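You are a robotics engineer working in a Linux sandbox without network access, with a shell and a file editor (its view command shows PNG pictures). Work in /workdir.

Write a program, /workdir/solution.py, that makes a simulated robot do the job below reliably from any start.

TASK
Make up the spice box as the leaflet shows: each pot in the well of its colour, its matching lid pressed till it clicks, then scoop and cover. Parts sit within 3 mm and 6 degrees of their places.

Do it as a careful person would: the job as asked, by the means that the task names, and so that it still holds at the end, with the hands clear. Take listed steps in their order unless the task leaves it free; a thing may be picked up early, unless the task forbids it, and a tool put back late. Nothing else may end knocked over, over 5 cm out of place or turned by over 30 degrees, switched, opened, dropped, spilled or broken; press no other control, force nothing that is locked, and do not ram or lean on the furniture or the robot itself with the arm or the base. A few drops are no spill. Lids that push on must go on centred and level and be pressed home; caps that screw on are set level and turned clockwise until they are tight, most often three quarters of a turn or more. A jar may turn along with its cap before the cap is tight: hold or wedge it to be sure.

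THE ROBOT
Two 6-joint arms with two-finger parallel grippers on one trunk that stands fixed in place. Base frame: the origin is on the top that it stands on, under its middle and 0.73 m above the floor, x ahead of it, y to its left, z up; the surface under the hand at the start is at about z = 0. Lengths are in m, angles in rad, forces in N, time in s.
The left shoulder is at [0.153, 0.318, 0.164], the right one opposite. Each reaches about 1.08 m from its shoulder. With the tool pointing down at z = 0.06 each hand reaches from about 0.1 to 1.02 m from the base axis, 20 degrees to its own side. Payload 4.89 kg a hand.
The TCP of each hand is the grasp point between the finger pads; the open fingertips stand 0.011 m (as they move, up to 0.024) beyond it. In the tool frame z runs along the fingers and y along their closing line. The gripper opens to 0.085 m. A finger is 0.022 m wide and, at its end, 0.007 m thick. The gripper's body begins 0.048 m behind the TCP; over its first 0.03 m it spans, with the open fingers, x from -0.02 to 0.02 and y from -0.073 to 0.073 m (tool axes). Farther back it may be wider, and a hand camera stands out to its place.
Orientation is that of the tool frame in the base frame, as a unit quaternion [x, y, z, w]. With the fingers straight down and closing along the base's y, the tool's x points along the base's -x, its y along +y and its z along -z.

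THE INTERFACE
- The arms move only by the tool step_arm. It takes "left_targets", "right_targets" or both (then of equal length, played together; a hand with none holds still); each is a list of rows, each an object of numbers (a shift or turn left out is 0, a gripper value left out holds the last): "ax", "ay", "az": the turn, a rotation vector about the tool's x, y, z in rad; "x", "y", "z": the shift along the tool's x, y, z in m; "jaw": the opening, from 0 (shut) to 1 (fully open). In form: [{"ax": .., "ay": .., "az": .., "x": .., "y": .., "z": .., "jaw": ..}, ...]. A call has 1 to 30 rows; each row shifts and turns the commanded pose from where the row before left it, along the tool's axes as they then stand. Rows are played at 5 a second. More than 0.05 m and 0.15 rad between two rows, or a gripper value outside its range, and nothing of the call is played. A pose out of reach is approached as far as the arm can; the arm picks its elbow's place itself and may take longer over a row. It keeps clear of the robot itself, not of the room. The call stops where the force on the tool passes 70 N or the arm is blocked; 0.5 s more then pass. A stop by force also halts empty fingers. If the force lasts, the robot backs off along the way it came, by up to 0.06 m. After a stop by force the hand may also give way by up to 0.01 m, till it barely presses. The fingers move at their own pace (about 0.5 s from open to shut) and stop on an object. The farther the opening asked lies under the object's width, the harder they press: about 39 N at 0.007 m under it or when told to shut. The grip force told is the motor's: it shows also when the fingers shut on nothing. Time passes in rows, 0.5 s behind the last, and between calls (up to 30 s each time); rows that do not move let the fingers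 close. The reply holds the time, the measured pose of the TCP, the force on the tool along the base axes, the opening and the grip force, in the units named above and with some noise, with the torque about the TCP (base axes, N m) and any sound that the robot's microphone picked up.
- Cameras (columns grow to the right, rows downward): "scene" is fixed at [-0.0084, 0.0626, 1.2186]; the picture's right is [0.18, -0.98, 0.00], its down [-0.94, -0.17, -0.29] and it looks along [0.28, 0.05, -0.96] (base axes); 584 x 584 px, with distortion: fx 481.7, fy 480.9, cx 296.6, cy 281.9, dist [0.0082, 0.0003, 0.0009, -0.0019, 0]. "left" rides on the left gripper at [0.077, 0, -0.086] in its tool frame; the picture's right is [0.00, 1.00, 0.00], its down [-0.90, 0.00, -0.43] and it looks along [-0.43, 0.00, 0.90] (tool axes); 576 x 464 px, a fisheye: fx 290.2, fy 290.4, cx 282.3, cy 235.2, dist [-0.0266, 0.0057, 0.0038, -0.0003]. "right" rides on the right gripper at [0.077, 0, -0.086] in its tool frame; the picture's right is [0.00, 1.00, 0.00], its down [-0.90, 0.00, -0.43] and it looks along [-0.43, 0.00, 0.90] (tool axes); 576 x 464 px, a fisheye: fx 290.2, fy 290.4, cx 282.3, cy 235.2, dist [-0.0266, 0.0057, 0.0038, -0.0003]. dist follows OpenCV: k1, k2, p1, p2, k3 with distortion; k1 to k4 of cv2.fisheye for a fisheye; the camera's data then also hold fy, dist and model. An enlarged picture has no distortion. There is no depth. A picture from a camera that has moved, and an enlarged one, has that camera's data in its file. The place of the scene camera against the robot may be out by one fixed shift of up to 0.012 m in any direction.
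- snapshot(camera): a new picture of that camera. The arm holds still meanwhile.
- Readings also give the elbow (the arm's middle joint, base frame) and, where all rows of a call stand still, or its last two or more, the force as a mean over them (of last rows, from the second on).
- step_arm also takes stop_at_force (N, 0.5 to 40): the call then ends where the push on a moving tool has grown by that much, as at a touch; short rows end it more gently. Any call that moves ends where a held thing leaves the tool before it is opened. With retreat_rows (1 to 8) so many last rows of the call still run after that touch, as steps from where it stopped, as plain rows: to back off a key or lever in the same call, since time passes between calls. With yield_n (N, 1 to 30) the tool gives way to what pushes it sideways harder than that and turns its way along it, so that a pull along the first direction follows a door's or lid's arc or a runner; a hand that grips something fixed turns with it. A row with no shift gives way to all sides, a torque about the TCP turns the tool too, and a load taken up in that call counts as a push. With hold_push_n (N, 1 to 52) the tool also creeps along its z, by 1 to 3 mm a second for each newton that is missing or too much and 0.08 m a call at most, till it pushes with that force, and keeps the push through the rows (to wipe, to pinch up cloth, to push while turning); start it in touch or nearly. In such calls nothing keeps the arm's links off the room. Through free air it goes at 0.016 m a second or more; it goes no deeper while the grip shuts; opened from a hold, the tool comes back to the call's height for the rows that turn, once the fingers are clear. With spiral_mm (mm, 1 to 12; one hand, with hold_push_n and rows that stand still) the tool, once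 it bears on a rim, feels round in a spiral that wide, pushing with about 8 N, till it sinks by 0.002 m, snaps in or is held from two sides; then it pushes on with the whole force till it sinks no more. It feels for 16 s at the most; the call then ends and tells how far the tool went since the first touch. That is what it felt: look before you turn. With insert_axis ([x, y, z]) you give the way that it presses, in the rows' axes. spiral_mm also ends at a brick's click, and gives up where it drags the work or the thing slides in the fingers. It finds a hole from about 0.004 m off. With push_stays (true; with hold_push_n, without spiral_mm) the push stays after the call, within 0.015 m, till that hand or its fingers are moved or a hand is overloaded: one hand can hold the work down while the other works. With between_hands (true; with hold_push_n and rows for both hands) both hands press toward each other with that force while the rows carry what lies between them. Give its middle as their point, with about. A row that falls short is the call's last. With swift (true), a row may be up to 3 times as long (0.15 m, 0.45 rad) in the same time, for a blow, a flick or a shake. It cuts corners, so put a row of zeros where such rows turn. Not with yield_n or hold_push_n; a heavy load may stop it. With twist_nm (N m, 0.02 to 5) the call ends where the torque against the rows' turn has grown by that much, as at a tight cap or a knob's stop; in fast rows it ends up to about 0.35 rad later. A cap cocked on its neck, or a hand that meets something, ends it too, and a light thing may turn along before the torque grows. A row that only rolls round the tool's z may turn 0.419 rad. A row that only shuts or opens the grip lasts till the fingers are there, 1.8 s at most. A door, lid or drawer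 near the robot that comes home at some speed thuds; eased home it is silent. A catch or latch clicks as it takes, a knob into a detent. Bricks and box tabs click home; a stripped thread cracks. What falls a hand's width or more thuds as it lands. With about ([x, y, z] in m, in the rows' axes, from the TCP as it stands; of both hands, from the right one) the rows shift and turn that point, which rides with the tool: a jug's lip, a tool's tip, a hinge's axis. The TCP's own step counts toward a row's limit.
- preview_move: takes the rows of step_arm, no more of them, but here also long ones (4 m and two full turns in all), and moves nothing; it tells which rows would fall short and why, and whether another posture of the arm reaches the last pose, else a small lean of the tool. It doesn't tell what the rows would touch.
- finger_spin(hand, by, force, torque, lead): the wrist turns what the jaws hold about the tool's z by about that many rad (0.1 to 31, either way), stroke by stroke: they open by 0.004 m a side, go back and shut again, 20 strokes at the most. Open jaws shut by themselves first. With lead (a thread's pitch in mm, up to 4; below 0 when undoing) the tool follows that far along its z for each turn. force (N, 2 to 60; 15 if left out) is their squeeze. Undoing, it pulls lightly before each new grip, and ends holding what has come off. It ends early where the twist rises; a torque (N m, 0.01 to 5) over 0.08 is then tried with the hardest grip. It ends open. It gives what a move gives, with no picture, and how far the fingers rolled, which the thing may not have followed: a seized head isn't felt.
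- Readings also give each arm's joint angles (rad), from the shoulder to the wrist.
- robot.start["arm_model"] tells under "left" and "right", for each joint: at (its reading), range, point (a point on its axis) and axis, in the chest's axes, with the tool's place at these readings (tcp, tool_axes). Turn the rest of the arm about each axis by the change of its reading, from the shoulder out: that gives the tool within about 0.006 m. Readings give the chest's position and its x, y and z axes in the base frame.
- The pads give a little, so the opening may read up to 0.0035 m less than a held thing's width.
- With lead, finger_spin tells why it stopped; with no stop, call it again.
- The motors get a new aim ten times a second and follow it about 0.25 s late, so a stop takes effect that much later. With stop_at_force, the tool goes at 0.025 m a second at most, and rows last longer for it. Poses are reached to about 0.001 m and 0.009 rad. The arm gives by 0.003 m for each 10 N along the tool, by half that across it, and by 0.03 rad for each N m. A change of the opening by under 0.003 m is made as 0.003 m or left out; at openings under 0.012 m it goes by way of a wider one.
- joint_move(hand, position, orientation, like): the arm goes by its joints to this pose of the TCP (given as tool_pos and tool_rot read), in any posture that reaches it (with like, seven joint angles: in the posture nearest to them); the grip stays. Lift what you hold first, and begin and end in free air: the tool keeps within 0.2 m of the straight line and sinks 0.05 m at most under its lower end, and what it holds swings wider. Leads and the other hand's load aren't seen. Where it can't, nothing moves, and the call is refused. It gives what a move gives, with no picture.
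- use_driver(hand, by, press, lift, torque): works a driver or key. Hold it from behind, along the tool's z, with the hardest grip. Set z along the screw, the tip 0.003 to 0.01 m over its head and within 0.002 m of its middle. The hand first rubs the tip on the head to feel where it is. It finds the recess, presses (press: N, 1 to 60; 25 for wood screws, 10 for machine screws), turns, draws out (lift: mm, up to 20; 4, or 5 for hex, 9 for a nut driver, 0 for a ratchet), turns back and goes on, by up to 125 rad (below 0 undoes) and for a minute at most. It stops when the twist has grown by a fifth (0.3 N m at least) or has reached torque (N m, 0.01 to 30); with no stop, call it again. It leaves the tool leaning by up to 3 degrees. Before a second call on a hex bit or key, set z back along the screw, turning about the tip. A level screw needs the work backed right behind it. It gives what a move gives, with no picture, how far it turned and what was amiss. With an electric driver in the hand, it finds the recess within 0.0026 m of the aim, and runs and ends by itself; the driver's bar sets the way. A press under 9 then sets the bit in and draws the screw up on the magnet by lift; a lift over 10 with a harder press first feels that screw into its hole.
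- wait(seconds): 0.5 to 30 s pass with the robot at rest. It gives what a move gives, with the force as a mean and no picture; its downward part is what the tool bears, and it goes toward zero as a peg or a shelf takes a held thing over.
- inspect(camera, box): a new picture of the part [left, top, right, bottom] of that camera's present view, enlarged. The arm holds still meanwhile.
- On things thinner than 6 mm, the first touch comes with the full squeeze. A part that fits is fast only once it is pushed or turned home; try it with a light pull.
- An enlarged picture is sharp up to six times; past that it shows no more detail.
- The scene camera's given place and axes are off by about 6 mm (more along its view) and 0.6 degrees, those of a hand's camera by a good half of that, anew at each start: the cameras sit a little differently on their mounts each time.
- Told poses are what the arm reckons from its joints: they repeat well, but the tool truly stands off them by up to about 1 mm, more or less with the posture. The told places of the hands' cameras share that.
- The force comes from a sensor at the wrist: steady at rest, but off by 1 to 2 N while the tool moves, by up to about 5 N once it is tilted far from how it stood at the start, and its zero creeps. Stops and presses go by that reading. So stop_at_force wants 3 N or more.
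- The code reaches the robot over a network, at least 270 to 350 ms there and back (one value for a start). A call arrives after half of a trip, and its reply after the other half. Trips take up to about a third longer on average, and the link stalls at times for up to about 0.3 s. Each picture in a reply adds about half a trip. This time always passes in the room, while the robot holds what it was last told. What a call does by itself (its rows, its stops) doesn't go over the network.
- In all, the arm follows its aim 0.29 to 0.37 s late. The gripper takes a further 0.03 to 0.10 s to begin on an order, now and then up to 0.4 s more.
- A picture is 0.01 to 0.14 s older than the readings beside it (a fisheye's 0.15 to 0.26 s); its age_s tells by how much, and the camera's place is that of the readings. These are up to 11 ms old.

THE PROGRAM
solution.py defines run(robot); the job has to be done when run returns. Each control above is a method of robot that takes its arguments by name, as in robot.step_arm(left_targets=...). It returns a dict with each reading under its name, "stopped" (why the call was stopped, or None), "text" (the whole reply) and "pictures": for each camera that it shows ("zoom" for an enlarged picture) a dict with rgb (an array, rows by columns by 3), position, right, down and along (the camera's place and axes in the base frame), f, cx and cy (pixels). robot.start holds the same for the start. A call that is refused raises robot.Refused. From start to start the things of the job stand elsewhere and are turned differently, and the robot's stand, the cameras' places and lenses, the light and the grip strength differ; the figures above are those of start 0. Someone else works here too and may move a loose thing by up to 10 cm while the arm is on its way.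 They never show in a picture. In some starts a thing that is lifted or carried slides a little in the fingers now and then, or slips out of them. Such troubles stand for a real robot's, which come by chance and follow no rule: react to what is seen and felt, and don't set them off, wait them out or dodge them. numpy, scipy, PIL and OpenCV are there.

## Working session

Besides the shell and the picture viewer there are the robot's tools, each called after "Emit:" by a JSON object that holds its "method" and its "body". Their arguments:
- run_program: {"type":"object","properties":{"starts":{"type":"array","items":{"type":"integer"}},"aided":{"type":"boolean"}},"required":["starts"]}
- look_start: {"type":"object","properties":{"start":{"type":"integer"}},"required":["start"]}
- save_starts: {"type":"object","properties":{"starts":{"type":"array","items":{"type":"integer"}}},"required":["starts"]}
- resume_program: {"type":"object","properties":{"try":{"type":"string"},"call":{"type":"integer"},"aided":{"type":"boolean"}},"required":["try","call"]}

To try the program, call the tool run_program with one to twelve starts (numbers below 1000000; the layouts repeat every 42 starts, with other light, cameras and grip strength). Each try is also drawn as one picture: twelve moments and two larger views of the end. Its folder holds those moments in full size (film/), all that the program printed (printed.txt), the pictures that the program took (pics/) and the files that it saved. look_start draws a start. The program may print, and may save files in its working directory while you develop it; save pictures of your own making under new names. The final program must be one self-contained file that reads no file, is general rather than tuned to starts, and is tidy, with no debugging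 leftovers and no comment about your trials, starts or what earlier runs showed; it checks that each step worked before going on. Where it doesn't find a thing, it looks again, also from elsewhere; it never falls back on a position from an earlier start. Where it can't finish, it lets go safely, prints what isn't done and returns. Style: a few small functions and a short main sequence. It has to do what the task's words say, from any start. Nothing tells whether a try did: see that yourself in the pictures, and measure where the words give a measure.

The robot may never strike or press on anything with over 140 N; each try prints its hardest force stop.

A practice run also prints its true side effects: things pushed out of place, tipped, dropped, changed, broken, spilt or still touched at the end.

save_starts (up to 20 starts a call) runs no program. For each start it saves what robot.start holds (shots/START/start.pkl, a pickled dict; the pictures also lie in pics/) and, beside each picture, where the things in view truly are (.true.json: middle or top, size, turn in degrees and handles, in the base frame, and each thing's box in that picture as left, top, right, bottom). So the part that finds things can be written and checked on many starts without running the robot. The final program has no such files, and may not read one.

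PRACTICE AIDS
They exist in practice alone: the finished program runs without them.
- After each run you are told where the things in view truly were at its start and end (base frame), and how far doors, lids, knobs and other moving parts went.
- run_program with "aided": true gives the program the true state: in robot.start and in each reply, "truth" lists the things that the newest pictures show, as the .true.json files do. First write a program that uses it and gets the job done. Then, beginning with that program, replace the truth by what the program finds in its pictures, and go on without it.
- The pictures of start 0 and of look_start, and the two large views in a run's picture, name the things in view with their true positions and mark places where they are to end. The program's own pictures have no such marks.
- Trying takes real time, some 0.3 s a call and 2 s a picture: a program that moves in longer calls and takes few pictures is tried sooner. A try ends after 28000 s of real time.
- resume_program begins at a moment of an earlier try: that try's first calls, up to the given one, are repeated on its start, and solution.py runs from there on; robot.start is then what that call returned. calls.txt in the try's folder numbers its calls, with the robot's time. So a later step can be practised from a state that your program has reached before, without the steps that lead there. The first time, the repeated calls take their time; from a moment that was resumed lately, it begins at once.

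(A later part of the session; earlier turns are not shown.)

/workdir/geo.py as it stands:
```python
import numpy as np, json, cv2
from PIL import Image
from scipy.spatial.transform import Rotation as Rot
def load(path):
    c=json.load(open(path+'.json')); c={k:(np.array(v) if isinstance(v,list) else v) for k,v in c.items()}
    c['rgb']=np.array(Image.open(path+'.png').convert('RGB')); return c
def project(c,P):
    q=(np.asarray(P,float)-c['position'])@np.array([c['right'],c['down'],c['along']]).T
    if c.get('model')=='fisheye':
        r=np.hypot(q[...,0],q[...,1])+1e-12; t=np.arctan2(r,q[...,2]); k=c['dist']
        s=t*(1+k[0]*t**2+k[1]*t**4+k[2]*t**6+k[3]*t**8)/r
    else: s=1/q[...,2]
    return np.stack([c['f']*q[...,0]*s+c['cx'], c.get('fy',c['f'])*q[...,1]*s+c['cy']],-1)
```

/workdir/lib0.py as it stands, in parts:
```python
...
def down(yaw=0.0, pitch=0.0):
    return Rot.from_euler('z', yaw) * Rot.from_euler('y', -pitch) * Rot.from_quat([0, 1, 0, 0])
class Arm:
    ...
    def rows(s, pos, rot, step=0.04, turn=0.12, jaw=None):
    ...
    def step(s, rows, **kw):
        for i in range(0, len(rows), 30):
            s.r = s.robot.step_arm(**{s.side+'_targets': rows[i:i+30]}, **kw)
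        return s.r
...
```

View /workdir/v/a.png

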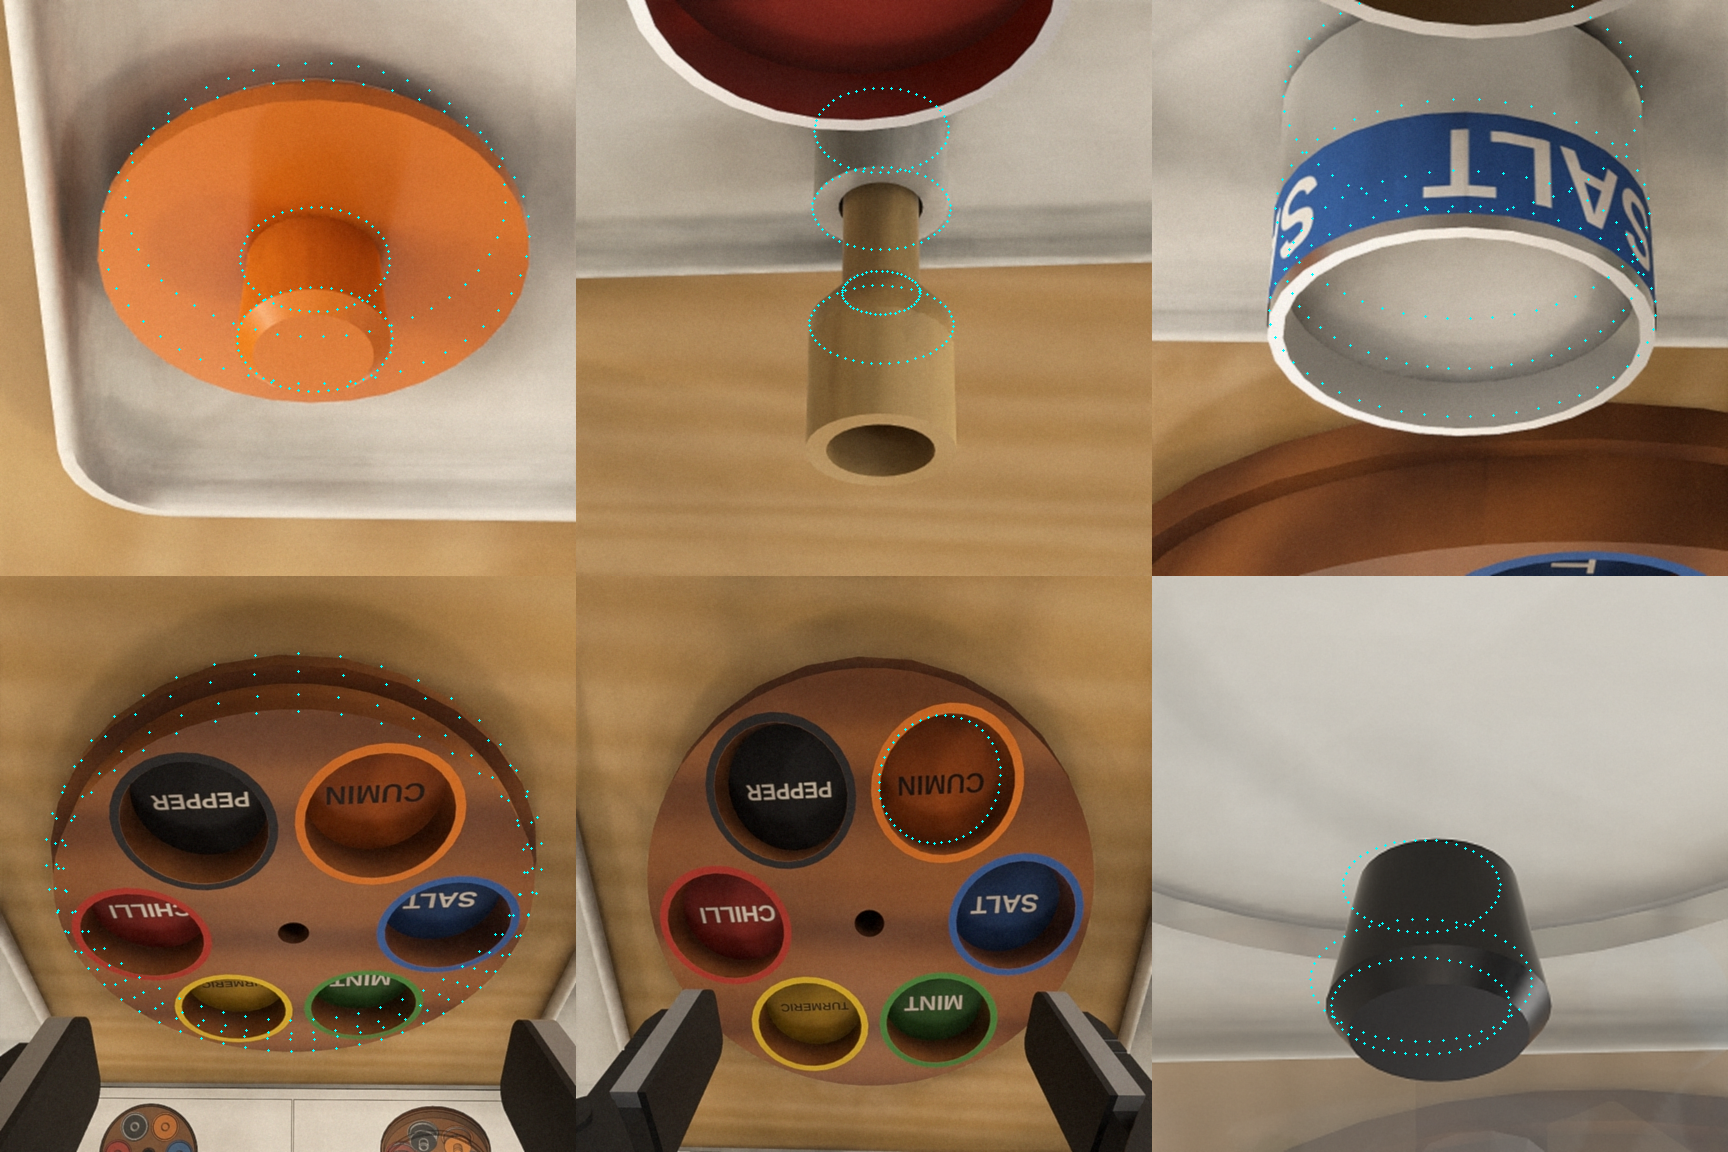

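```bash
cd /workdir; cat lib0.py geo.py > solution.py; cat >> solution.py <<'E'
import pickle
LOG=[]
def tip(g): return 0.011+np.sqrt(0.0575**2-(g/2-0.0055)**2)-0.044
def shot(A,name,box=(182,170,382,370)):
    z=A.robot.inspect(camera=A.side,box=list(box))
    LOG.append(dict(name=name,side=A.side,pos=A.pos,rot=A.rot.as_quat(),pic=z['pictures']['zoom'],truth=z.get('truth')))
    return z
def say(A,tag):
    r=A.r; s=A.side
    extra={k:v for k,v in r.items() if not k.startswith(('left_','right_','chest')) and k not in('text','pictures','truth','time') and 'joints allow' not in k}
    print(tag,A.pos,'F',r[s+'_ft_force'],'M',r[s+'_moment'],'gap',r[s+'_finger_gap'],r[s+'_grasp_force'],extra)
def mv(A,p,rot=None,jaw=None,n=2,**kw):
    rot=A.rot if rot is None else rot
    A.step(A.rows(p,rot,0.04,jaw=jaw),**kw)
    for i in range(n):
        if np.linalg.norm(A.pos-p)>0.0004: A.step(A.rows(p,rot))
def T(A,name):
    r=A.robot.snapshot(camera='scene')
    for t in r['truth']['things'] if isinstance(r['truth'],dict) else r['truth']:
        if t['name']==name: print('   truth',name,t['centre'],t['tilt'],t['foot_top_z']); return np.array(t['centre'])
def lower(A,d,f,tag):
    n=int(np.ceil(d/0.002)); A.step([{'z':d/n}]*n,stop_at_force=f); say(A,tag)
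    A.step([{},{},{}]); say(A,'   rest')
def run(robot):
    L, R = Arm(robot,'left'), Arm(robot,'right')
    mv(R,[0.4,-0.5,0.3], down(),n=0)
    b=np.array([0.3497,-0.053]); yaw=np.radians(3.35); w=b+0.067*np.array([np.cos(yaw+np.pi/2),np.sin(yaw+np.pi/2)])
    mv(L,[0.3117,0.1426,0.2],down(),0.8,0); mv(L,[0.3117,0.1426,0.085],down()); shot(L,'hoverpot')
    mv(L,[0.3117,0.1426,0.030+tip(0.052)],down()); say(L,'at pot'); shot(L,'atpot')
    L.step([{'jaw':0.042/0.085}]); say(L,'grip')
    mv(L,[0.3117,0.1426,0.11],down(),n=0); L.step([{},{},{}]); say(L,'lifted'); shot(L,'heldpot')
    z=0.032+tip(0.052)
    mv(L,[*w,0.11],down(),n=0); mv(L,[*w,z+0.025],down()); say(L,'over well'); shot(L,'overwell',(132,120,432,420)); T(L,'salt pot')
    lower(L,0.03,4,'in well'); T(L,'salt pot')
    L.step([{'jaw':0.06/0.085}]); say(L,'open'); mv(L,[*w,0.12],down(),n=0); T(L,'salt pot'); shot(L,'seated',(132,120,432,420))
    l=[0.2259,0.137]
    mv(L,[*l,0.12],down(),0.45,0); mv(L,[*l,0.065],down()); shot(L,'hoverlid'); mv(L,[*l,0.015+tip(0.018)],down()); say(L,'at lid')
    L.step([{'jaw':0.008/0.085}]); say(L,'grip')
    mv(L,[*l,0.12],down(),n=0); L.step([{},{},{}]); say(L,'lifted'); shot(L,'heldlid')
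    z=0.051+tip(0.018)
    mv(L,[*w,0.12],down(),n=0); mv(L,[*w,z+0.012],down()); say(L,'over pot'); shot(L,'overpot',(132,120,432,420))
    lower(L,0.016,3,'touch'); T(L,'cumin lid')
    for i in range(9):
        L.step([{'z':0.001},{},{}]); say(L,'  push')
    T(L,'cumin lid'); shot(L,'pressed')
    L.step([{'z':-0.002}]*4+[{},{}]); say(L,'relax')
    L.step([{'jaw':0.03/0.085}]); mv(L,[*w,0.15],down(),n=0); T(L,'cumin lid')
    s=[0.466,0.2398]
    mv(L,[*s,0.15],down(),0.5,0); mv(L,[*s,0.1],down()); shot(L,'hoverscoop'); mv(L,[*s,0.046+tip(0.022)],down()); say(L,'at scoop'); T(L,'spice scoop')
    L.step([{'jaw':0.012/0.085}]); say(L,'grip')
    mv(L,[*s,0.15],down(),n=0); L.step([{},{},{}]); say(L,'lifted'); shot(L,'heldscoop')
    z=0.046+tip(0.022)+0.022
    mv(L,[*b,0.15],down(np.pi/2),n=0); mv(L,[*b,z+0.005],down(np.pi/2)); say(L,'over hole'); shot(L,'overhole')
    lower(L,0.035,4,'in hole'); T(L,'spice scoop')
    L.step([{'jaw':0.03/0.085}]); mv(L,[*b,0.2],n=0); T(L,'spice scoop'); mv(L,[0.35,0.4,0.25],down(),n=0)
    c=[0.366,-0.334]
    mv(R,[*c,0.14],down(),0.65); shot(R,'hovercover'); mv(R,[*c,0.078+tip(0.03)],down()); say(R,'at cover')
    R.step([{'jaw':0.018/0.085}]); say(R,'grip')
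    mv(R,[*c,0.19],down(),n=0); R.step([{},{},{}]); say(R,'lifted'); shot(R,'heldcover',(56,0,520,464)); T(R,'spice box cover')
    mv(R,[*b,0.19],down(),n=0); mv(R,[*b,0.078+tip(0.03)+0.028],down()); say(R,'over base'); shot(R,'overbase',(56,0,520,464)); T(R,'spice box cover')
    lower(R,0.035,6,'on base'); T(R,'spice box cover')
    R.step([{'jaw':0.6}]); mv(R,[*b,0.2],n=0); T(R,'spice box cover'); shot(R,'done',(56,0,520,464))
    pickle.dump(LOG,open('log.pkl','wb'))
E
```

```text
(no output)
```

Emit:
{"method": "run_program", "body": {"starts": [0], "aided": true}}

```text
start 0: the program ran to its end; ended at 159 s after 112 calls; force stops 0; side effects: none; picture: runs/006_start0/film.png
truly, at the start (base frame, m): spice box base middle [0.35, -0.052, 0.013], turned -87.0 degrees; chilli pot middle [0.391, 0.235, 0.024], turned -86.0 degrees; turmeric pot middle [0.301, 0.317, 0.024], turned -86.0 degrees; mint pot middle [0.397, 0.149, 0.024], turned -86.0 degrees; salt pot middle [0.312, 0.143, 0.024], turned -86.0 degrees; cumin pot middle [0.306, 0.23, 0.024], turned -86.0 degrees; pepper pot middle [0.385, 0.322, 0.024], turned -86.0 degrees; spice scoop middle [0.466, 0.24, 0.034], turned -86.0 degrees; spice box cover middle [0.366, -0.334, 0.05], turned -92.0 degrees; chilli lid middle [0.22, 0.224, 0.016], turned -86.0 degrees; turmeric lid middle [0.201, -0.415, 0.016], turned -92.0 degrees; mint lid middle [0.207, -0.241, 0.016], turned -92.0 degrees; salt lid middle [0.215, 0.311, 0.016], turned -86.0 degrees; cumin lid middle [0.226, 0.137, 0.016], turned -86.0 degrees; pepper lid middle [0.204, -0.328, 0.016], turned -92.0 degrees; spice box leaflet middle [0.634, -0.05, 0.133], turned -90.0 degrees
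truly, at the end (base frame, m): spice box base middle [0.35, -0.052, 0.013], turned -87.0 degrees; chilli pot middle [0.391, 0.235, 0.024], turned -86.0 degrees; turmeric pot middle [0.301, 0.317, 0.024], turned -86.0 degrees; mint pot middle [0.397, 0.149, 0.024], turned -86.0 degrees; salt pot middle [0.347, 0.014, 0.028], turned -87.0 degrees; cumin pot middle [0.306, 0.23, 0.024], turned -86.0 degrees; pepper pot middle [0.385, 0.322, 0.024], turned -86.0 degrees; spice scoop middle [0.349, -0.052, 0.038], turned 4.0 degrees; spice box cover middle [0.349, -0.053, 0.054], turned -92.0 degrees; chilli lid middle [0.22, 0.224, 0.016], turned -86.0 degrees; turmeric lid middle [0.201, -0.415, 0.016], turned -92.0 degrees; mint lid middle [0.207, -0.241, 0.016], turned -92.0 degrees; salt lid middle [0.215, 0.311, 0.016], turned -86.0 degrees; cumin lid middle [0.346, 0.014, 0.055], turned -86.0 degrees; pepper lid middle [0.204, -0.328, 0.016], turned -92.0 degrees; spice pot tray middle [0.341, 0.232, 0.01], turned -86.0 degrees
.14, -0.08, 0.02] gap 0.0176 28.0 {'stopped': None}
   truth cumin lid [0.346, 0.014, 0.055] 0 [0.043, 0.067]
at scoop [0.4663 0.2396 0.0699] F [1.1, 0.5, 1.0] M [-0.08, 0.16, 0.01] gap 0.0428 0.0 {'stopped': None}
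   truth spice scoop [0.466, 0.24, 0.034] 0 [0.004, 0.064]
grip [0.4652 0.2395 0.07  ] F [0.6, 0.4, 0.7] M [-0.05, 0.1, 0.0] gap 0.0224 35.8 {'stopped': None}
lifted [0.4667 0.2396 0.1504] F [0.4, 0.4, 0.0] M [-0.06, 0.05, -0.01] gap 0.0224 35.5 {'stopped': None}
over hole [ 0.3499 -0.0528  0.0967] F [0.9, 0.1, 0.3] M [-0.01, 0.13, 0.01] gap 0.0224 36.1 {'stopped': None}
in hole [ 0.3496 -0.0528  0.074 ] F [1.1, 0.1, 0.8] M [-0.05, 0.09, -0.01] gap 0.0224 35.8 {'stopped': "stopped in row 14 (left hand): the force on the tool changed by as much as was asked; the commanded pose now lies on the row's line, as far along as the tool got", 'stopped in row 14 (left hand)': "the force on the tool changed by as much as was asked; the commanded pose now lies on the row's line, as far along as the tool got"}
   rest [ 0.3496 -0.0528  0.074 ] F [1.1, 0.4, 0.7] M [-0.06, 0.12, -0.01] gap 0.0224 35.5 {'stopped': None}
   truth spice scoop [0.35, -0.052, 0.038] 0 [0.008, 0.068]
   truth spice scoop [0.349, -0.052, 0.038] 0 [0.008, 0.068]
at cover [ 0.3656 -0.3345  0.1015] F [0.4, -0.2, -0.5] M [0.02, 0.05, 0.01] gap 0.0552 0.0 {'stopped': None}
grip [ 0.3656 -0.3345  0.1018] F [-1.0, -1.3, 2.8] M [0.48, -0.07, 0.12] gap 0.0296 38.6 {'stopped': None}
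lifted [ 0.366  -0.3345  0.1895] F [0.2, -0.3, -2.0] M [0.05, 0.03, -0.01] gap 0.0296 39.1 {'stopped': None}
   truth spice box cover [0.366, -0.334, 0.137] 1 [0.091, 0.184]
over base [ 0.3492 -0.0529  0.1294] F [-0.2, -0.4, -1.9] M [0.06, -0.02, -0.01] gap 0.0296 39.1 {'stopped': None}
   truth spice box cover [0.35, -0.052, 0.077] 1 [0.03, 0.124]
on base [ 0.3498 -0.0524  0.106 ] F [0.0, -0.9, -0.9] M [-0.07, -0.07, 0.01] gap 0.0296 38.9 {'stopped': "stopped in row 16 (right hand): the force on the tool changed by as much as was asked; the commanded pose now lies on the row's line, as far along as the tool got", 'stopped in row 16 (right hand)': "the force on the tool changed by as much as was asked; the commanded pose now lies on the row's line, as far along as the tool got"}
   rest [ 0.3492 -0.0529  0.1066] F [-1.0, 0.0, 0.4] M [-0.1, -0.02, -0.06] gap 0.0296 38.8 {'stopped': None}
   truth spice box cover [0.349, -0.052, 0.054] 0 [0.008, 0.101]
   truth spice box cover [0.349, -0.053, 0.054] 0 [0.008, 0.099]
```

```bash
cd /workdir; head -42 runs/006_start0/printed.txt | cut -c1-210; python3 - <<'E'
import pickle
from PIL import Image
L=pickle.load(open('runs/006_start0/log.pkl','rb'))
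for i,l in enumerate(L): print(i,l['name'],end='; ')
def mont(ids,out,cols=3,s=576):
    W=Image.new('RGB',(s*cols,s*((len(ids)+cols-1)//cols)))
    for k,i in enumerate(ids): 
        im=Image.fromarray(L[i]['pic']['rgb']); im.thumbnail((s,s)); W.paste(im,(s*(k%cols),s*(k//cols)))
    W.save(out)
mont([0,2,3,4,6,7,8,10,11,13,14,15],'v/a.png',4,430)
E
```

```text
at pot [0.3121 0.1426 0.0499] F [0.5, 0.2, 0.2] M [-0.02, 0.08, -0.01] gap 0.0684 0.1 {'stopped': None}
grip [0.312  0.1426 0.0502] F [0.6, 0.5, 0.7] M [-0.11, 0.1, 0.0] gap 0.052 34.4 {'stopped': None}
lifted [0.3115 0.1418 0.1098] F [1.2, 0.5, -0.6] M [-0.08, 0.2, -0.01] gap 0.052 34.5 {'stopped': None}
over well [0.3453 0.0138 0.0778] F [0.4, 0.1, -0.2] M [-0.02, 0.06, -0.01] gap 0.052 34.9 {'stopped': None}
   truth salt pot [0.345, 0.014, 0.052] 0 [0.032, 0.072]
in well [0.3456 0.0136 0.0541] F [1.6, 0.9, 1.3] M [-0.14, 0.2, 0.0] gap 0.052 35.0 {'stopped': "stopped in row 14 (left hand): the force on the tool changed by as much as was asked; the commanded pose now lies
   rest [0.3456 0.0136 0.0541] F [1.6, 1.1, 1.1] M [-0.17, 0.22, 0.01] gap 0.052 35.1 {'stopped': None}
   truth salt pot [0.346, 0.014, 0.028] 0 [0.008, 0.048]
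open [0.3456 0.0135 0.054 ] F [1.4, 1.1, 0.8] M [-0.16, 0.19, 0.01] gap 0.0604 0.0 {'stopped': None}
   truth salt pot [0.346, 0.014, 0.028] 0 [0.008, 0.048]
at lid [0.2257 0.1367 0.0387] F [1.0, 0.6, 0.5] M [-0.09, 0.15, 0.01] gap 0.0384 0.0 {'stopped': None}
grip [0.2258 0.1367 0.0389] F [0.8, 0.3, 0.7] M [-0.05, 0.12, 0.02] gap 0.0176 28.0 {'stopped': None}
lifted [0.2257 0.1369 0.1204] F [0.2, 0.7, -0.2] M [-0.09, 0.03, -0.01] gap 0.0176 28.6 {'stopped': None}
over pot [0.3458 0.0135 0.0871] F [0.6, 0.4, 0.3] M [-0.06, 0.09, 0.01] gap 0.0176 28.1 {'stopped': None}
touch [0.3454 0.0139 0.0781] F [0.1, 0.2, 1.6] M [-0.07, 0.01, 0.02] gap 0.0176 28.6 {'stopped': "stopped in row 7 (left hand): the force on the tool changed by as much as was asked; the commanded pose now lies
   rest [0.3454 0.014  0.0781] F [0.0, 0.5, 0.8] M [-0.08, 0.04, 0.02] gap 0.0176 27.7 {'stopped': None}
   truth cumin lid [0.346, 0.014, 0.055] 0 [0.043, 0.067]
  push [0.3455 0.0139 0.078 ] F [-0.1, 0.6, 3.3] M [-0.04, 0.02, 0.02] gap 0.0176 28.2 {'stopped': None}
  push [0.3456 0.0138 0.078 ] F [-0.1, 0.8, 5.6] M [-0.03, 0.09, 0.02] gap 0.0176 28.5 {'stopped': None}
  push [0.3458 0.0136 0.0779] F [-0.8, 1.4, 8.5] M [-0.06, 0.09, 0.02] gap 0.0176 28.4 {'stopped': None}
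  push [0.3459 0.0137 0.0778] F [-1.0, 0.0, 10.5] M [-0.06, 0.09, 0.01] gap 0.0176 28.2 {'stopped': None}
  push [0.3462 0.0135 0.0778] F [-1.9, 2.0, 13.2] M [-0.02, 0.11, 0.03] gap 0.0176 28.0 {'stopped': None}
  push [0.3461 0.0135 0.0777] F [0.1, 0.8, 15.1] M [-0.03, 0.03, 0.01] gap 0.0176 28.3 {'stopped': None}
  push [0.3461 0.0134 0.0777] F [0.1, 0.4, 15.1] M [-0.05, 0.07, 0.02] gap 0.0176 28.6 {'stopped': None}
  push [0.3463 0.0133 0.0776] F [-1.1, 1.6, 20.1] M [-0.03, 0.05, 0.02] gap 0.0176 29.0 {'stopped': None}
  push [0.3464 0.0132 0.0776] F [-0.9, 0.8, 20.0] M [-0.03, 0.06, 0.03] gap 0.0176 27.7 {'stopped': None}
   truth cumin lid [0.347, 0.014, 0.055] 0 [0.043, 0.067]
relax [0.3458 0.0136 0.078 ] F [0.6, 0.2, 3.4] M [-0.14, -0.08, 0.02] gap 0.0176 28.0 {'stopped': None}
   truth cumin lid [0.346, 0.014, 0.055] 0 [0.043, 0.067]
at scoop [0.4663 0.2396 0.0699] F [1.1, 0.5, 1.0] M [-0.08, 0.16, 0.01] gap 0.0428 0.0 {'stopped': None}
   truth spice scoop [0.466, 0.24, 0.034] 0 [0.004, 0.064]
grip [0.4652 0.2395 0.07  ] F [0.6, 0.4, 0.7] M [-0.05, 0.1, 0.0] gap 0.0224 35.8 {'stopped': None}
lifted [0.4667 0.2396 0.1504] F [0.4, 0.4, 0.0] M [-0.06, 0.05, -0.01] gap 0.0224 35.5 {'stopped': None}
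over hole [ 0.3499 -0.0528  0.0967] F [0.9, 0.1, 0.3] M [-0.01, 0.13, 0.01] gap 0.0224 36.1 {'stopped': None}
in hole [ 0.3496 -0.0528  0.074 ] F [1.1, 0.1, 0.8] M [-0.05, 0.09, -0.01] gap 0.0224 35.8 {'stopped': "stopped in row 14 (left hand): the force on the tool changed by as much as was asked; the commanded pose n
   rest [ 0.3496 -0.0528  0.074 ] F [1.1, 0.4, 0.7] M [-0.06, 0.12, -0.01] gap 0.0224 35.5 {'stopped': None}
   truth spice scoop [0.35, -0.052, 0.038] 0 [0.008, 0.068]
   truth spice scoop [0.349, -0.052, 0.038] 0 [0.008, 0.068]
at cover [ 0.3656 -0.3345  0.1015] F [0.4, -0.2, -0.5] M [0.02, 0.05, 0.01] gap 0.0552 0.0 {'stopped': None}
grip [ 0.3656 -0.3345  0.1018] F [-1.0, -1.3, 2.8] M [0.48, -0.07, 0.12] gap 0.0296 38.6 {'stopped': None}
lifted [ 0.366  -0.3345  0.1895] F [0.2, -0.3, -2.0] M [0.05, 0.03, -0.01] gap 0.0296 39.1 {'stopped': None}
   truth spice box cover [0.366, -0.334, 0.137] 1 [0.091, 0.184]
0 hoverpot; 1 atpot; 2 heldpot; 3 overwell; 4 seated; 5 hoverlid; 6 heldlid; 7 overpot; 8 pressed; 9 hoverscoop; 10 heldscoop; 11 overhole; 12 hovercover; 13 heldcover; 14 overbase; 15 done; 
```

View /workdir/v/a.png

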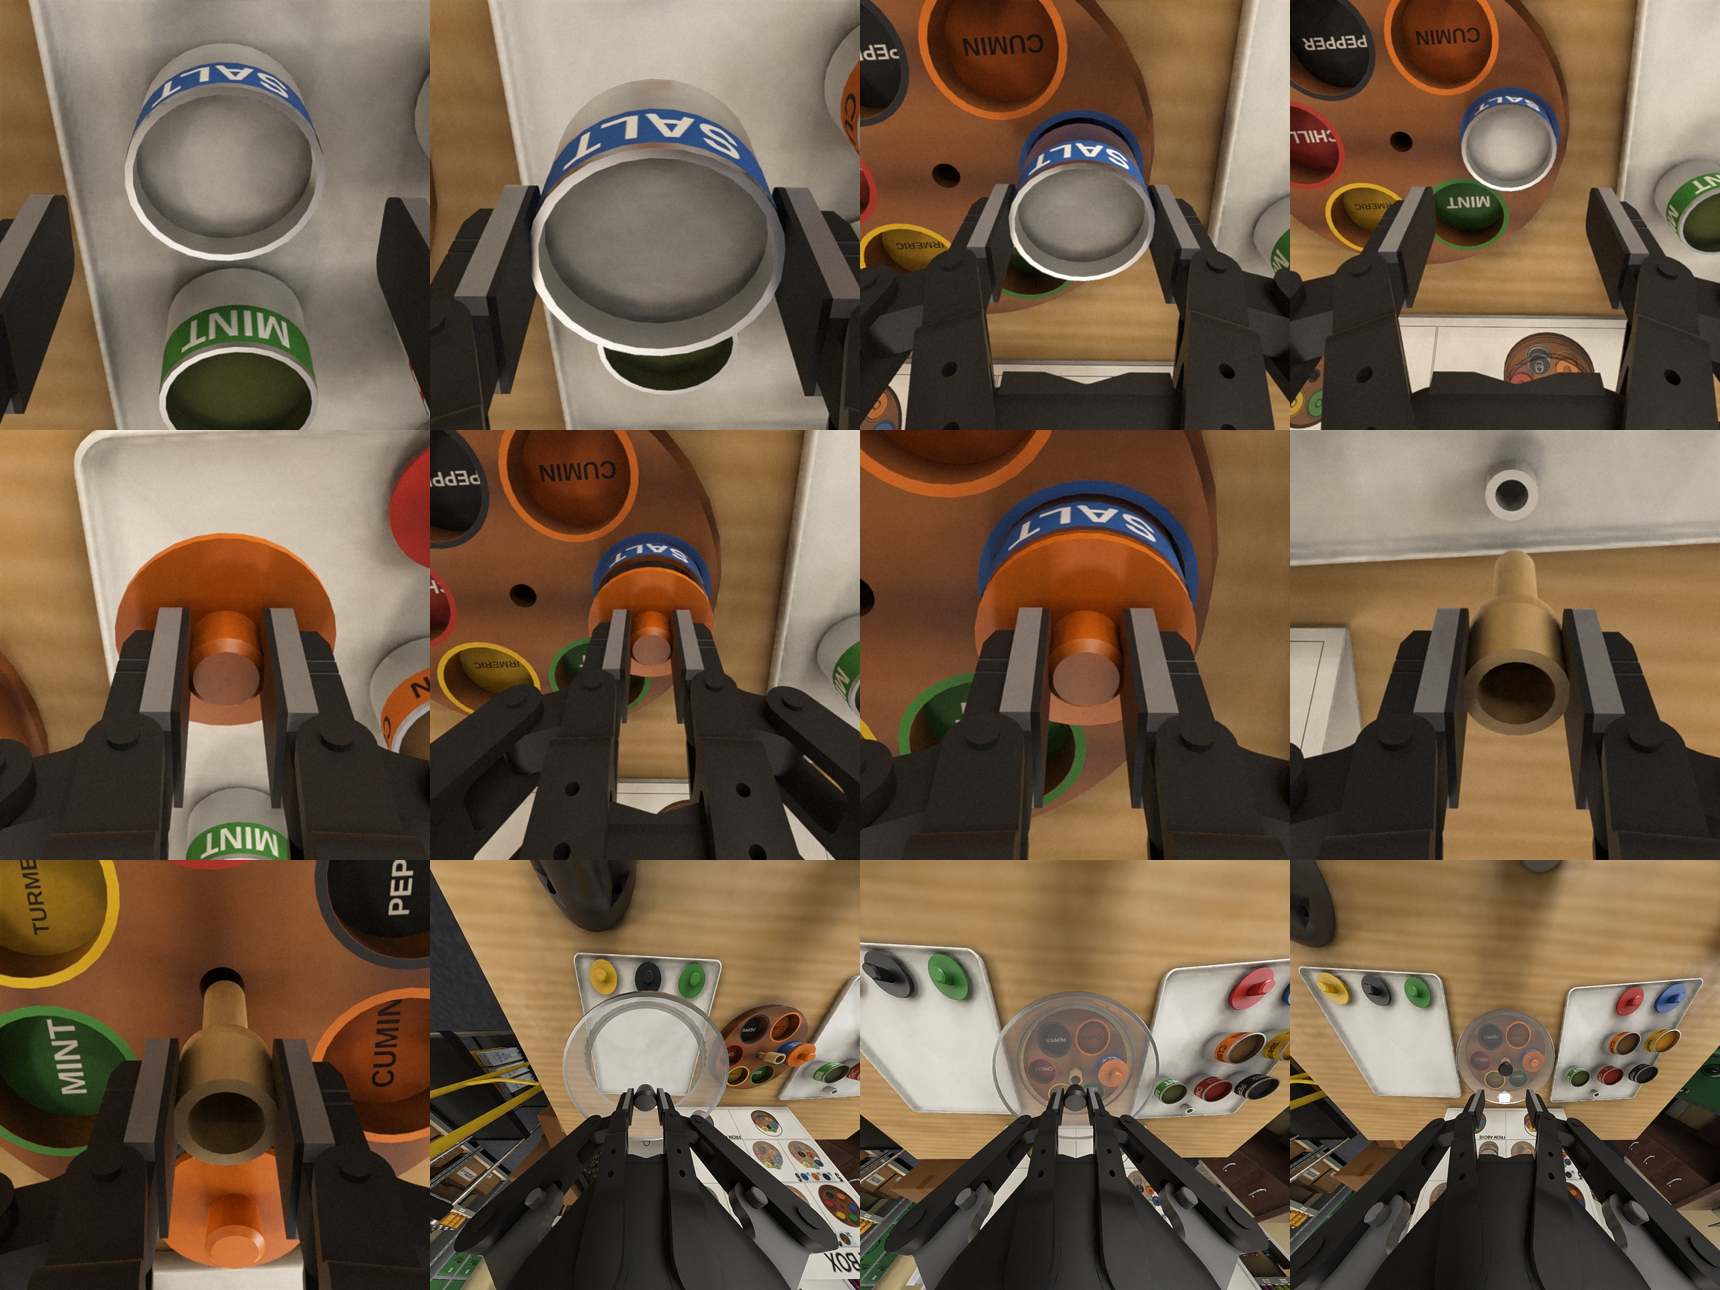

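```bash
cd /workdir; python3 - <<'E'
s=open('solution.py').read()
s=s[:s.index('def run(robot)')]
s=s.replace("extra)\n","str(extra)[:60] if extra.get('stopped') else extra)\n")
open('lib1.py','w').write(s)
s+='''
def pot(L,p,w,name):
    mv(L,[*p,0.12],down(),0.8,0); mv(L,[*p,0.030+tip(0.052)],down())
    L.step([{'jaw':0.042/0.085}]); mv(L,[*p,0.11],down(),n=0)
    z=0.034+tip(0.052)
    mv(L,[*w,0.11],down(),n=0); mv(L,[*w,z+0.022],down())
    lower(L,0.03,4,'in well'); L.step([{'jaw':0.06/0.085}]); mv(L,[*w,0.12],down(),n=0); T(L,name)
def run(robot):
    L, R = Arm(robot,'left'), Arm(robot,'right')
    mv(R,[0.4,-0.5,0.3], down(),n=0)
    b=np.array([0.3497,-0.053]); yaw=np.radians(3.35); W=lambda k:b+0.067*np.array([np.cos(yaw+np.pi/2+k*np.pi/3),np.sin(yaw+np.pi/2+k*np.pi/3)])
    mv(L,[0.31,0.14,0.2],down(),0.8,0)
    pot(L,[0.3117,0.1426],W(0),'salt pot'); pot(L,[0.3058,0.2298],W(1),'cumin pot')
    l=[0.2259,0.137]; w=W(1)
    mv(L,[*l,0.12],down(),0.45,0); mv(L,[*l,0.015+tip(0.018)],down())
    L.step([{'jaw':0.0}]); say(L,'grip')
    mv(L,[*l,0.12],down(),n=0)
    z=0.053+tip(0.018)
    mv(L,[*w,0.12],down(),n=0); mv(L,[*w,z+0.010],down()); say(L,'over pot')
    lower(L,0.016,3,'touch'); T(L,'cumin lid')
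    for i in range(10):
        L.step([{'z':0.0016},{},{}]); say(L,'  push')
    T(L,'cumin lid'); shot(L,'pressed')
    L.step([{'z':-0.004}]*4+[{},{}]); say(L,'relax')
    L.step([{'z':-0.001}]*4+[{},{}]); say(L,'pull'); T(L,'cumin lid'); T(L,'cumin pot')
    L.step([{'z':0.001}]*4+[{},{}])
    L.step([{'jaw':0.03/0.085}]); mv(L,[*w,0.15],down(),n=0); T(L,'cumin lid'); shot(L,'after')
    l=np.array([0.2148,0.3108]); w=W(0); th=np.radians(28); rot=down(np.arctan2(l[1]-0.42,l[0]-0.06),-th)
    off=np.array([0,0,0.0015])-rot.apply([-0.006,0,tip(0.018)])+[0,0,0.005*np.sin(th)]
    mv(L,[0.3,0.25,0.15],rot,0.45,0); mv(L,np.r_[l,0.013]+off+[0,0,0.035],rot); shot(L,'hoverlean'); mv(L,np.r_[l,0.013]+off,rot); say(L,'at lid')
    L.step([{'jaw':0.0}]); say(L,'grip'); T(L,'salt lid')
    mv(L,np.r_[l,0.1]+off,rot,n=0); shot(L,'heldlean'); T(L,'salt lid')
    mv(L,np.r_[w,0.1]+off,rot,n=0); mv(L,np.r_[w,0.061]+off,rot); shot(L,'overlean'); say(L,'over pot')
    d=rot.inv().apply([0,0,-0.002]); L.step([dict(zip('xyz',map(float,d)))]*8,stop_at_force=3); say(L,'touch'); T(L,'salt lid')
    L.step([{'jaw':0.03/0.085}]); mv(L,np.r_[w,0.1]+off,rot,n=0); T(L,'salt lid')
    mv(L,[*w,0.12],down(),0.0,0); shot(L,'loose'); mv(L,[*w,0.067+0.024+0.004],down()); lower(L,0.01,3,'touch')
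    L.step([{}]*10,hold_push_n=15); say(L,'hold15'); print(L.r['text'][:300]); T(L,'salt lid')
    L.step([{}]*10,hold_push_n=35); say(L,'hold35'); T(L,'salt lid')
    mv(L,[*w,0.12],down(),n=0); shot(L,'tight');T(L,'salt lid'); mv(L,[*w,0.2],down(),n=0)
    pickle.dump(LOG,open('log.pkl','wb'))
'''
open('solution.py','w').write(s)
E
```

```text
(no output)
```

Emit:
{"method": "run_program", "body": {"starts": [0], "aided": true}}

```text
start 0: the program ran to its end; ended at 152 s after 101 calls; force stops 0; side effects: none; picture: runs/007_start0/film.png
truly, at the start (base frame, m): spice box base middle [0.35, -0.052, 0.013], turned -87.0 degrees; chilli pot middle [0.391, 0.235, 0.024], turned -86.0 degrees; turmeric pot middle [0.301, 0.317, 0.024], turned -86.0 degrees; mint pot middle [0.397, 0.149, 0.024], turned -86.0 degrees; salt pot middle [0.312, 0.143, 0.024], turned -86.0 degrees; cumin pot middle [0.306, 0.23, 0.024], turned -86.0 degrees; pepper pot middle [0.385, 0.322, 0.024], turned -86.0 degrees; spice scoop middle [0.466, 0.24, 0.034], turned -86.0 degrees; spice box cover middle [0.366, -0.334, 0.05], turned -92.0 degrees; chilli lid middle [0.22, 0.224, 0.016], turned -86.0 degrees; turmeric lid middle [0.201, -0.415, 0.016], turned -92.0 degrees; mint lid middle [0.207, -0.241, 0.016], turned -92.0 degrees; salt lid middle [0.215, 0.311, 0.016], turned -86.0 degrees; cumin lid middle [0.226, 0.137, 0.016], turned -86.0 degrees; pepper lid middle [0.204, -0.328, 0.016], turned -92.0 degrees; spice box leaflet middle [0.634, -0.05, 0.133], turned -90.0 degrees
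truly, at the end (base frame, m): spice box base middle [0.35, -0.053, 0.013], turned -87.0 degrees; chilli pot middle [0.391, 0.235, 0.024], turned -86.0 degrees; turmeric pot middle [0.301, 0.317, 0.024], turned -86.0 degrees; mint pot middle [0.397, 0.149, 0.024], turned -86.0 degrees; salt pot middle [0.347, 0.013, 0.028], turned -85.0 degrees; cumin pot middle [0.338, 0.172, 0.03], turned -148.0 degrees; pepper pot middle [0.385, 0.322, 0.024], turned -86.0 degrees; spice scoop middle [0.466, 0.24, 0.034], turned -86.0 degrees; spice box cover middle [0.366, -0.334, 0.05], turned -92.0 degrees; chilli lid middle [0.22, 0.224, 0.016], turned -86.0 degrees; turmeric lid middle [0.201, -0.415, 0.016], turned -92.0 degrees; mint lid middle [0.207, -0.241, 0.016], turned -92.0 degrees; salt lid middle [0.347, 0.013, 0.054], turned -87.0 degrees; cumin lid middle [0.29, -0.023, 0.02], turned -85.0 degrees; pepper lid middle [0.204, -0.328, 0.016], turned -92.0 degrees; spice pot tray middle [0.341, 0.232, 0.01], turned -86.0 degrees
: None}
  push [ 0.2898 -0.0229  0.0603] F [0.3, 0.4, 0.8] M [-0.05, 0.06, 0.01] gap 0.0176 38.7 {'stopped': None}
  push [ 0.2902 -0.0229  0.059 ] F [0.2, 0.5, 0.5] M [-0.07, 0.04, 0.02] gap 0.0176 39.1 {'stopped': None}
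  push [ 0.29   -0.0227  0.057 ] F [0.3, 0.2, 0.9] M [-0.04, 0.05, 0.02] gap 0.0176 39.1 {'stopped': None}
  push [ 0.2901 -0.0229  0.0559] F [0.7, 0.3, 1.1] M [-0.05, 0.1, 0.01] gap 0.0176 38.7 {'stopped': None}
   truth cumin lid [0.29, -0.023, 0.032] 0 [0.02, 0.044]
relax [ 0.2898 -0.0229  0.0711] F [0.5, 0.8, -0.7] M [-0.12, 0.08, 0.0] gap 0.0176 38.8 {'stopped': None}
pull [ 0.2895 -0.0229  0.0753] F [0.5, 0.1, -1.3] M [0.0, 0.08, -0.01] gap 0.0176 39.0 {'stopped': None}
   truth cumin lid [0.29, -0.022, 0.051] 0 [0.039, 0.064]
   truth cumin pot [0.338, 0.172, 0.03] 90 [-0.004, 0.064]
   truth cumin lid [0.29, -0.022, 0.02] 0 [0.008, 0.032]
at lid [0.2197 0.3066 0.041 ] F [0.4, 1.0, 0.0] M [-0.15, 0.06, 0.08] gap 0.0388 0.0 {'stopped': None}
grip [0.2195 0.3079 0.041 ] F [0.2, 0.7, 0.3] M [-0.1, 0.03, 0.05] gap 0.0176 38.6 {'stopped': None}
   truth salt lid [0.215, 0.311, 0.016] 0 [0.004, 0.028]
   truth salt lid [0.215, 0.31, 0.103] 1 [0.091, 0.116]
over pot [0.3514 0.0099 0.0893] F [0.2, 1.3, -0.2] M [-0.14, 0.04, 0.08] gap 0.0176 38.6 {'stopped': None}
touch [0.3506 0.0098 0.0802] F [0.4, 1.3, 0.7] M [-0.09, 0.07, 0.08] gap 0.0176 39.0 {'stopped': "stopped in row 7 (left hand): the force on the 
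   truth salt lid [0.346, 0.014, 0.055] 0 [0.043, 0.068]
   truth salt lid [0.346, 0.014, 0.055] 0 [0.043, 0.067]
touch [0.3457 0.0141 0.0914] F [0.8, 0.5, 1.8] M [-0.06, 0.13, 0.02] gap 0.0 28.9 {'stopped': "stopped in row 4 (left hand): the force on the 
   rest [0.3457 0.0141 0.0914] F [0.8, 0.8, 1.4] M [-0.08, 0.14, 0.03] gap 0.0 31.1 {'stopped': None}
hold15 [0.3463 0.0135 0.0908] F [-1.8, 3.1, 16.3] M [-0.01, 0.17, 0.02] gap 0.0 29.0 {'stopped': None}
time: 143.8
left_tool_pos: [0.3463, 0.0135, 0.0908]
left_tool_rot: [-0.001, 1.0, -0.001, -0.002]
left_ft_force: [-1.8, 3.1, 16.3]
left_mean force: [-1.21, 2.86, 14.0]
left_moment: [-0.01, 0.17, 0.02]
left_finger_gap: 0.0
left_grasp_force: 29.0
left_joint angles: [0.682, 0.18, 0.0, 2.079, 2.257, 1.56
   truth salt lid [0.347, 0.013, 0.055] 0 [0.043, 0.067]
hold35 [0.3466 0.0135 0.0897] F [-3.2, 7.4, 36.5] M [0.14, 0.26, 0.01] gap 0.0 29.1 {'stopped': None, 'heard': 'snap'}
   truth salt lid [0.347, 0.013, 0.054] 0 [0.042, 0.066]
   truth salt lid [0.347, 0.013, 0.054] 0 [0.042, 0.066]
```

```bash
cd /workdir; head -32 runs/007_start0/printed.txt | cut -c1-210; python3 - <<'E'
import pickle
from PIL import Image
L=pickle.load(open('runs/007_start0/log.pkl','rb'))
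for i,l in enumerate(L): print(i,l['name'],end='; ')
def mont(ids,out,cols=3,s=576):
    W=Image.new('RGB',(s*cols,s*((len(ids)+cols-1)//cols)))
    for k,i in enumerate(ids): 
        im=Image.fromarray(L[i]['pic']['rgb']); im.thumbnail((s,s)); W.paste(im,(s*(k%cols),s*(k//cols)))
    W.save(out)
mont([1,2,3,4,5,6],'v/a.png',3,400)
E
```

```text
in well [0.3458 0.014  0.0551] F [-0.2, 0.2, 0.4] M [-0.04, 0.01, 0.0] gap 0.052 35.2 {'stopped': "stopped in row 13 (left hand): the force on the
   rest [0.3458 0.014  0.0551] F [-0.1, 0.5, 0.4] M [-0.09, 0.04, 0.0] gap 0.052 34.8 {'stopped': None}
   truth salt pot [0.346, 0.014, 0.028] 0 [0.008, 0.048]
in well [ 0.2906 -0.0228  0.0483] F [0.9, 0.9, 0.9] M [-0.12, 0.13, 0.0] gap 0.0423 0.1 {'stopped': "stopped in row 15 (left hand): the force on the
   rest [ 0.2906 -0.0228  0.0483] F [1.0, 1.1, 0.6] M [-0.14, 0.15, 0.0] gap 0.0423 0.1 {'stopped': None}
   truth cumin pot [0.338, 0.172, 0.03] 90 [-0.004, 0.064]
grip [0.226  0.1369 0.04  ] F [0.8, -0.2, 0.2] M [0.02, 0.13, 0.01] gap 0.0176 38.6 {'stopped': None}
over pot [ 0.2896 -0.0228  0.0876] F [1.0, 0.3, 0.0] M [-0.03, 0.15, 0.0] gap 0.0176 38.6 {'stopped': None}
touch [ 0.2899 -0.0226  0.0714] F [0.7, 0.3, 0.7] M [-0.04, 0.11, 0.01] gap 0.0176 38.5 {'stopped': None}
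   rest [ 0.29   -0.0226  0.0715] F [0.7, 0.2, 0.7] M [-0.02, 0.11, 0.01] gap 0.0176 39.4 {'stopped': None}
   truth cumin lid [0.29, -0.022, 0.047] 0 [0.035, 0.06]
  push [ 0.2898 -0.0228  0.0702] F [0.6, 0.4, 0.8] M [-0.05, 0.1, 0.01] gap 0.0176 38.9 {'stopped': None}
  push [ 0.2899 -0.0228  0.068 ] F [1.1, 0.9, 1.0] M [-0.14, 0.15, 0.01] gap 0.0176 38.8 {'stopped': None}
  push [ 0.2899 -0.0228  0.0668] F [0.9, 0.7, 0.8] M [-0.11, 0.13, 0.01] gap 0.0176 39.3 {'stopped': None}
  push [ 0.2901 -0.0227  0.0652] F [1.0, 0.4, 0.5] M [-0.05, 0.13, 0.01] gap 0.0176 39.1 {'stopped': None}
  push [ 0.29   -0.0228  0.0635] F [0.9, 0.2, 0.8] M [-0.03, 0.11, 0.01] gap 0.0176 38.8 {'stopped': None}
  push [ 0.29   -0.0226  0.0623] F [0.9, 0.9, 0.4] M [-0.12, 0.12, 0.01] gap 0.0176 39.1 {'stopped': None}
  push [ 0.2898 -0.0229  0.0603] F [0.3, 0.4, 0.8] M [-0.05, 0.06, 0.01] gap 0.0176 38.7 {'stopped': None}
  push [ 0.2902 -0.0229  0.059 ] F [0.2, 0.5, 0.5] M [-0.07, 0.04, 0.02] gap 0.0176 39.1 {'stopped': None}
  push [ 0.29   -0.0227  0.057 ] F [0.3, 0.2, 0.9] M [-0.04, 0.05, 0.02] gap 0.0176 39.1 {'stopped': None}
  push [ 0.2901 -0.0229  0.0559] F [0.7, 0.3, 1.1] M [-0.05, 0.1, 0.01] gap 0.0176 38.7 {'stopped': None}
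   truth cumin lid [0.29, -0.023, 0.032] 0 [0.02, 0.044]
relax [ 0.2898 -0.0229  0.0711] F [0.5, 0.8, -0.7] M [-0.12, 0.08, 0.0] gap 0.0176 38.8 {'stopped': None}
pull [ 0.2895 -0.0229  0.0753] F [0.5, 0.1, -1.3] M [0.0, 0.08, -0.01] gap 0.0176 39.0 {'stopped': None}
   truth cumin lid [0.29, -0.022, 0.051] 0 [0.039, 0.064]
   truth cumin pot [0.338, 0.172, 0.03] 90 [-0.004, 0.064]
   truth cumin lid [0.29, -0.022, 0.02] 0 [0.008, 0.032]
at lid [0.2197 0.3066 0.041 ] F [0.4, 1.0, 0.0] M [-0.15, 0.06, 0.08] gap 0.0388 0.0 {'stopped': None}
grip [0.2195 0.3079 0.041 ] F [0.2, 0.7, 0.3] M [-0.1, 0.03, 0.05] gap 0.0176 38.6 {'stopped': None}
   truth salt lid [0.215, 0.311, 0.016] 0 [0.004, 0.028]
   truth salt lid [0.215, 0.31, 0.103] 1 [0.091, 0.116]
over pot [0.3514 0.0099 0.0893] F [0.2, 1.3, -0.2] M [-0.14, 0.04, 0.08] gap 0.0176 38.6 {'stopped': None}
0 pressed; 1 after; 2 hoverlean; 3 heldlean; 4 overlean; 5 loose; 6 tight; 
```

View /workdir/v/a.png

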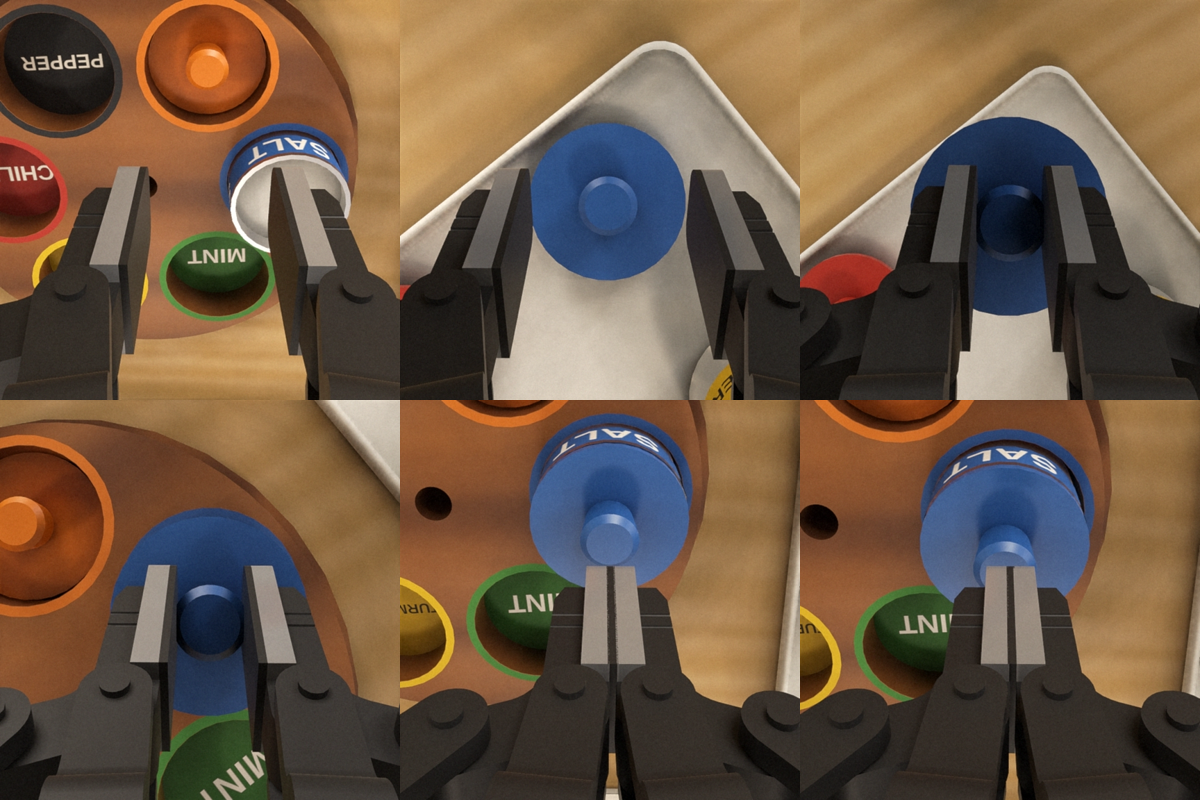

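```bash
cd /workdir; ls runs/007_start0/film; sed -n 14,32p runs/007_start0/calls.txt | tr '\n' ';'; python3 - <<'E'
from PIL import Image
import glob
fs=sorted(glob.glob('runs/007_start0/film/*'))
print(Image.open(fs[0]).size)
W=Image.new('RGB',(1500,800))
for k,f in enumerate(fs[1:7]):
    W.paste(Image.open(f).crop((170,200,420,400)).resize((500,400),Image.LANCZOS),(500*(k%3),400*(k//3)))
W.save('v/a.png')
E
```

```text
00_0s.png
01_19s.png
02_34s.png
03_53s.png
04_71s.png
05_83s.png
06_94s.png
07_100s.png
08_114s.png
09_127s.png
10_144s.png
11_152s.png
14 26.8 s step_arm;15 28.2 s step_arm;16 28.6 s snapshot;17 31.1 s step_arm;18 32.5 s step_arm;19 33.8 s step_arm;20 35.0 s step_arm;21 36.4 s step_arm;22 37.9 s step_arm;23 40.4 s step_arm;24 41.6 s step_arm;25 42.8 s step_arm;26 44.1 s step_arm;27 48.2 s step_arm;28 49.9 s step_arm;29 51.5 s step_arm;30 52.9 s step_arm;31 53.4 s snapshot;32 55.6 s step_arm;(640, 400)
```

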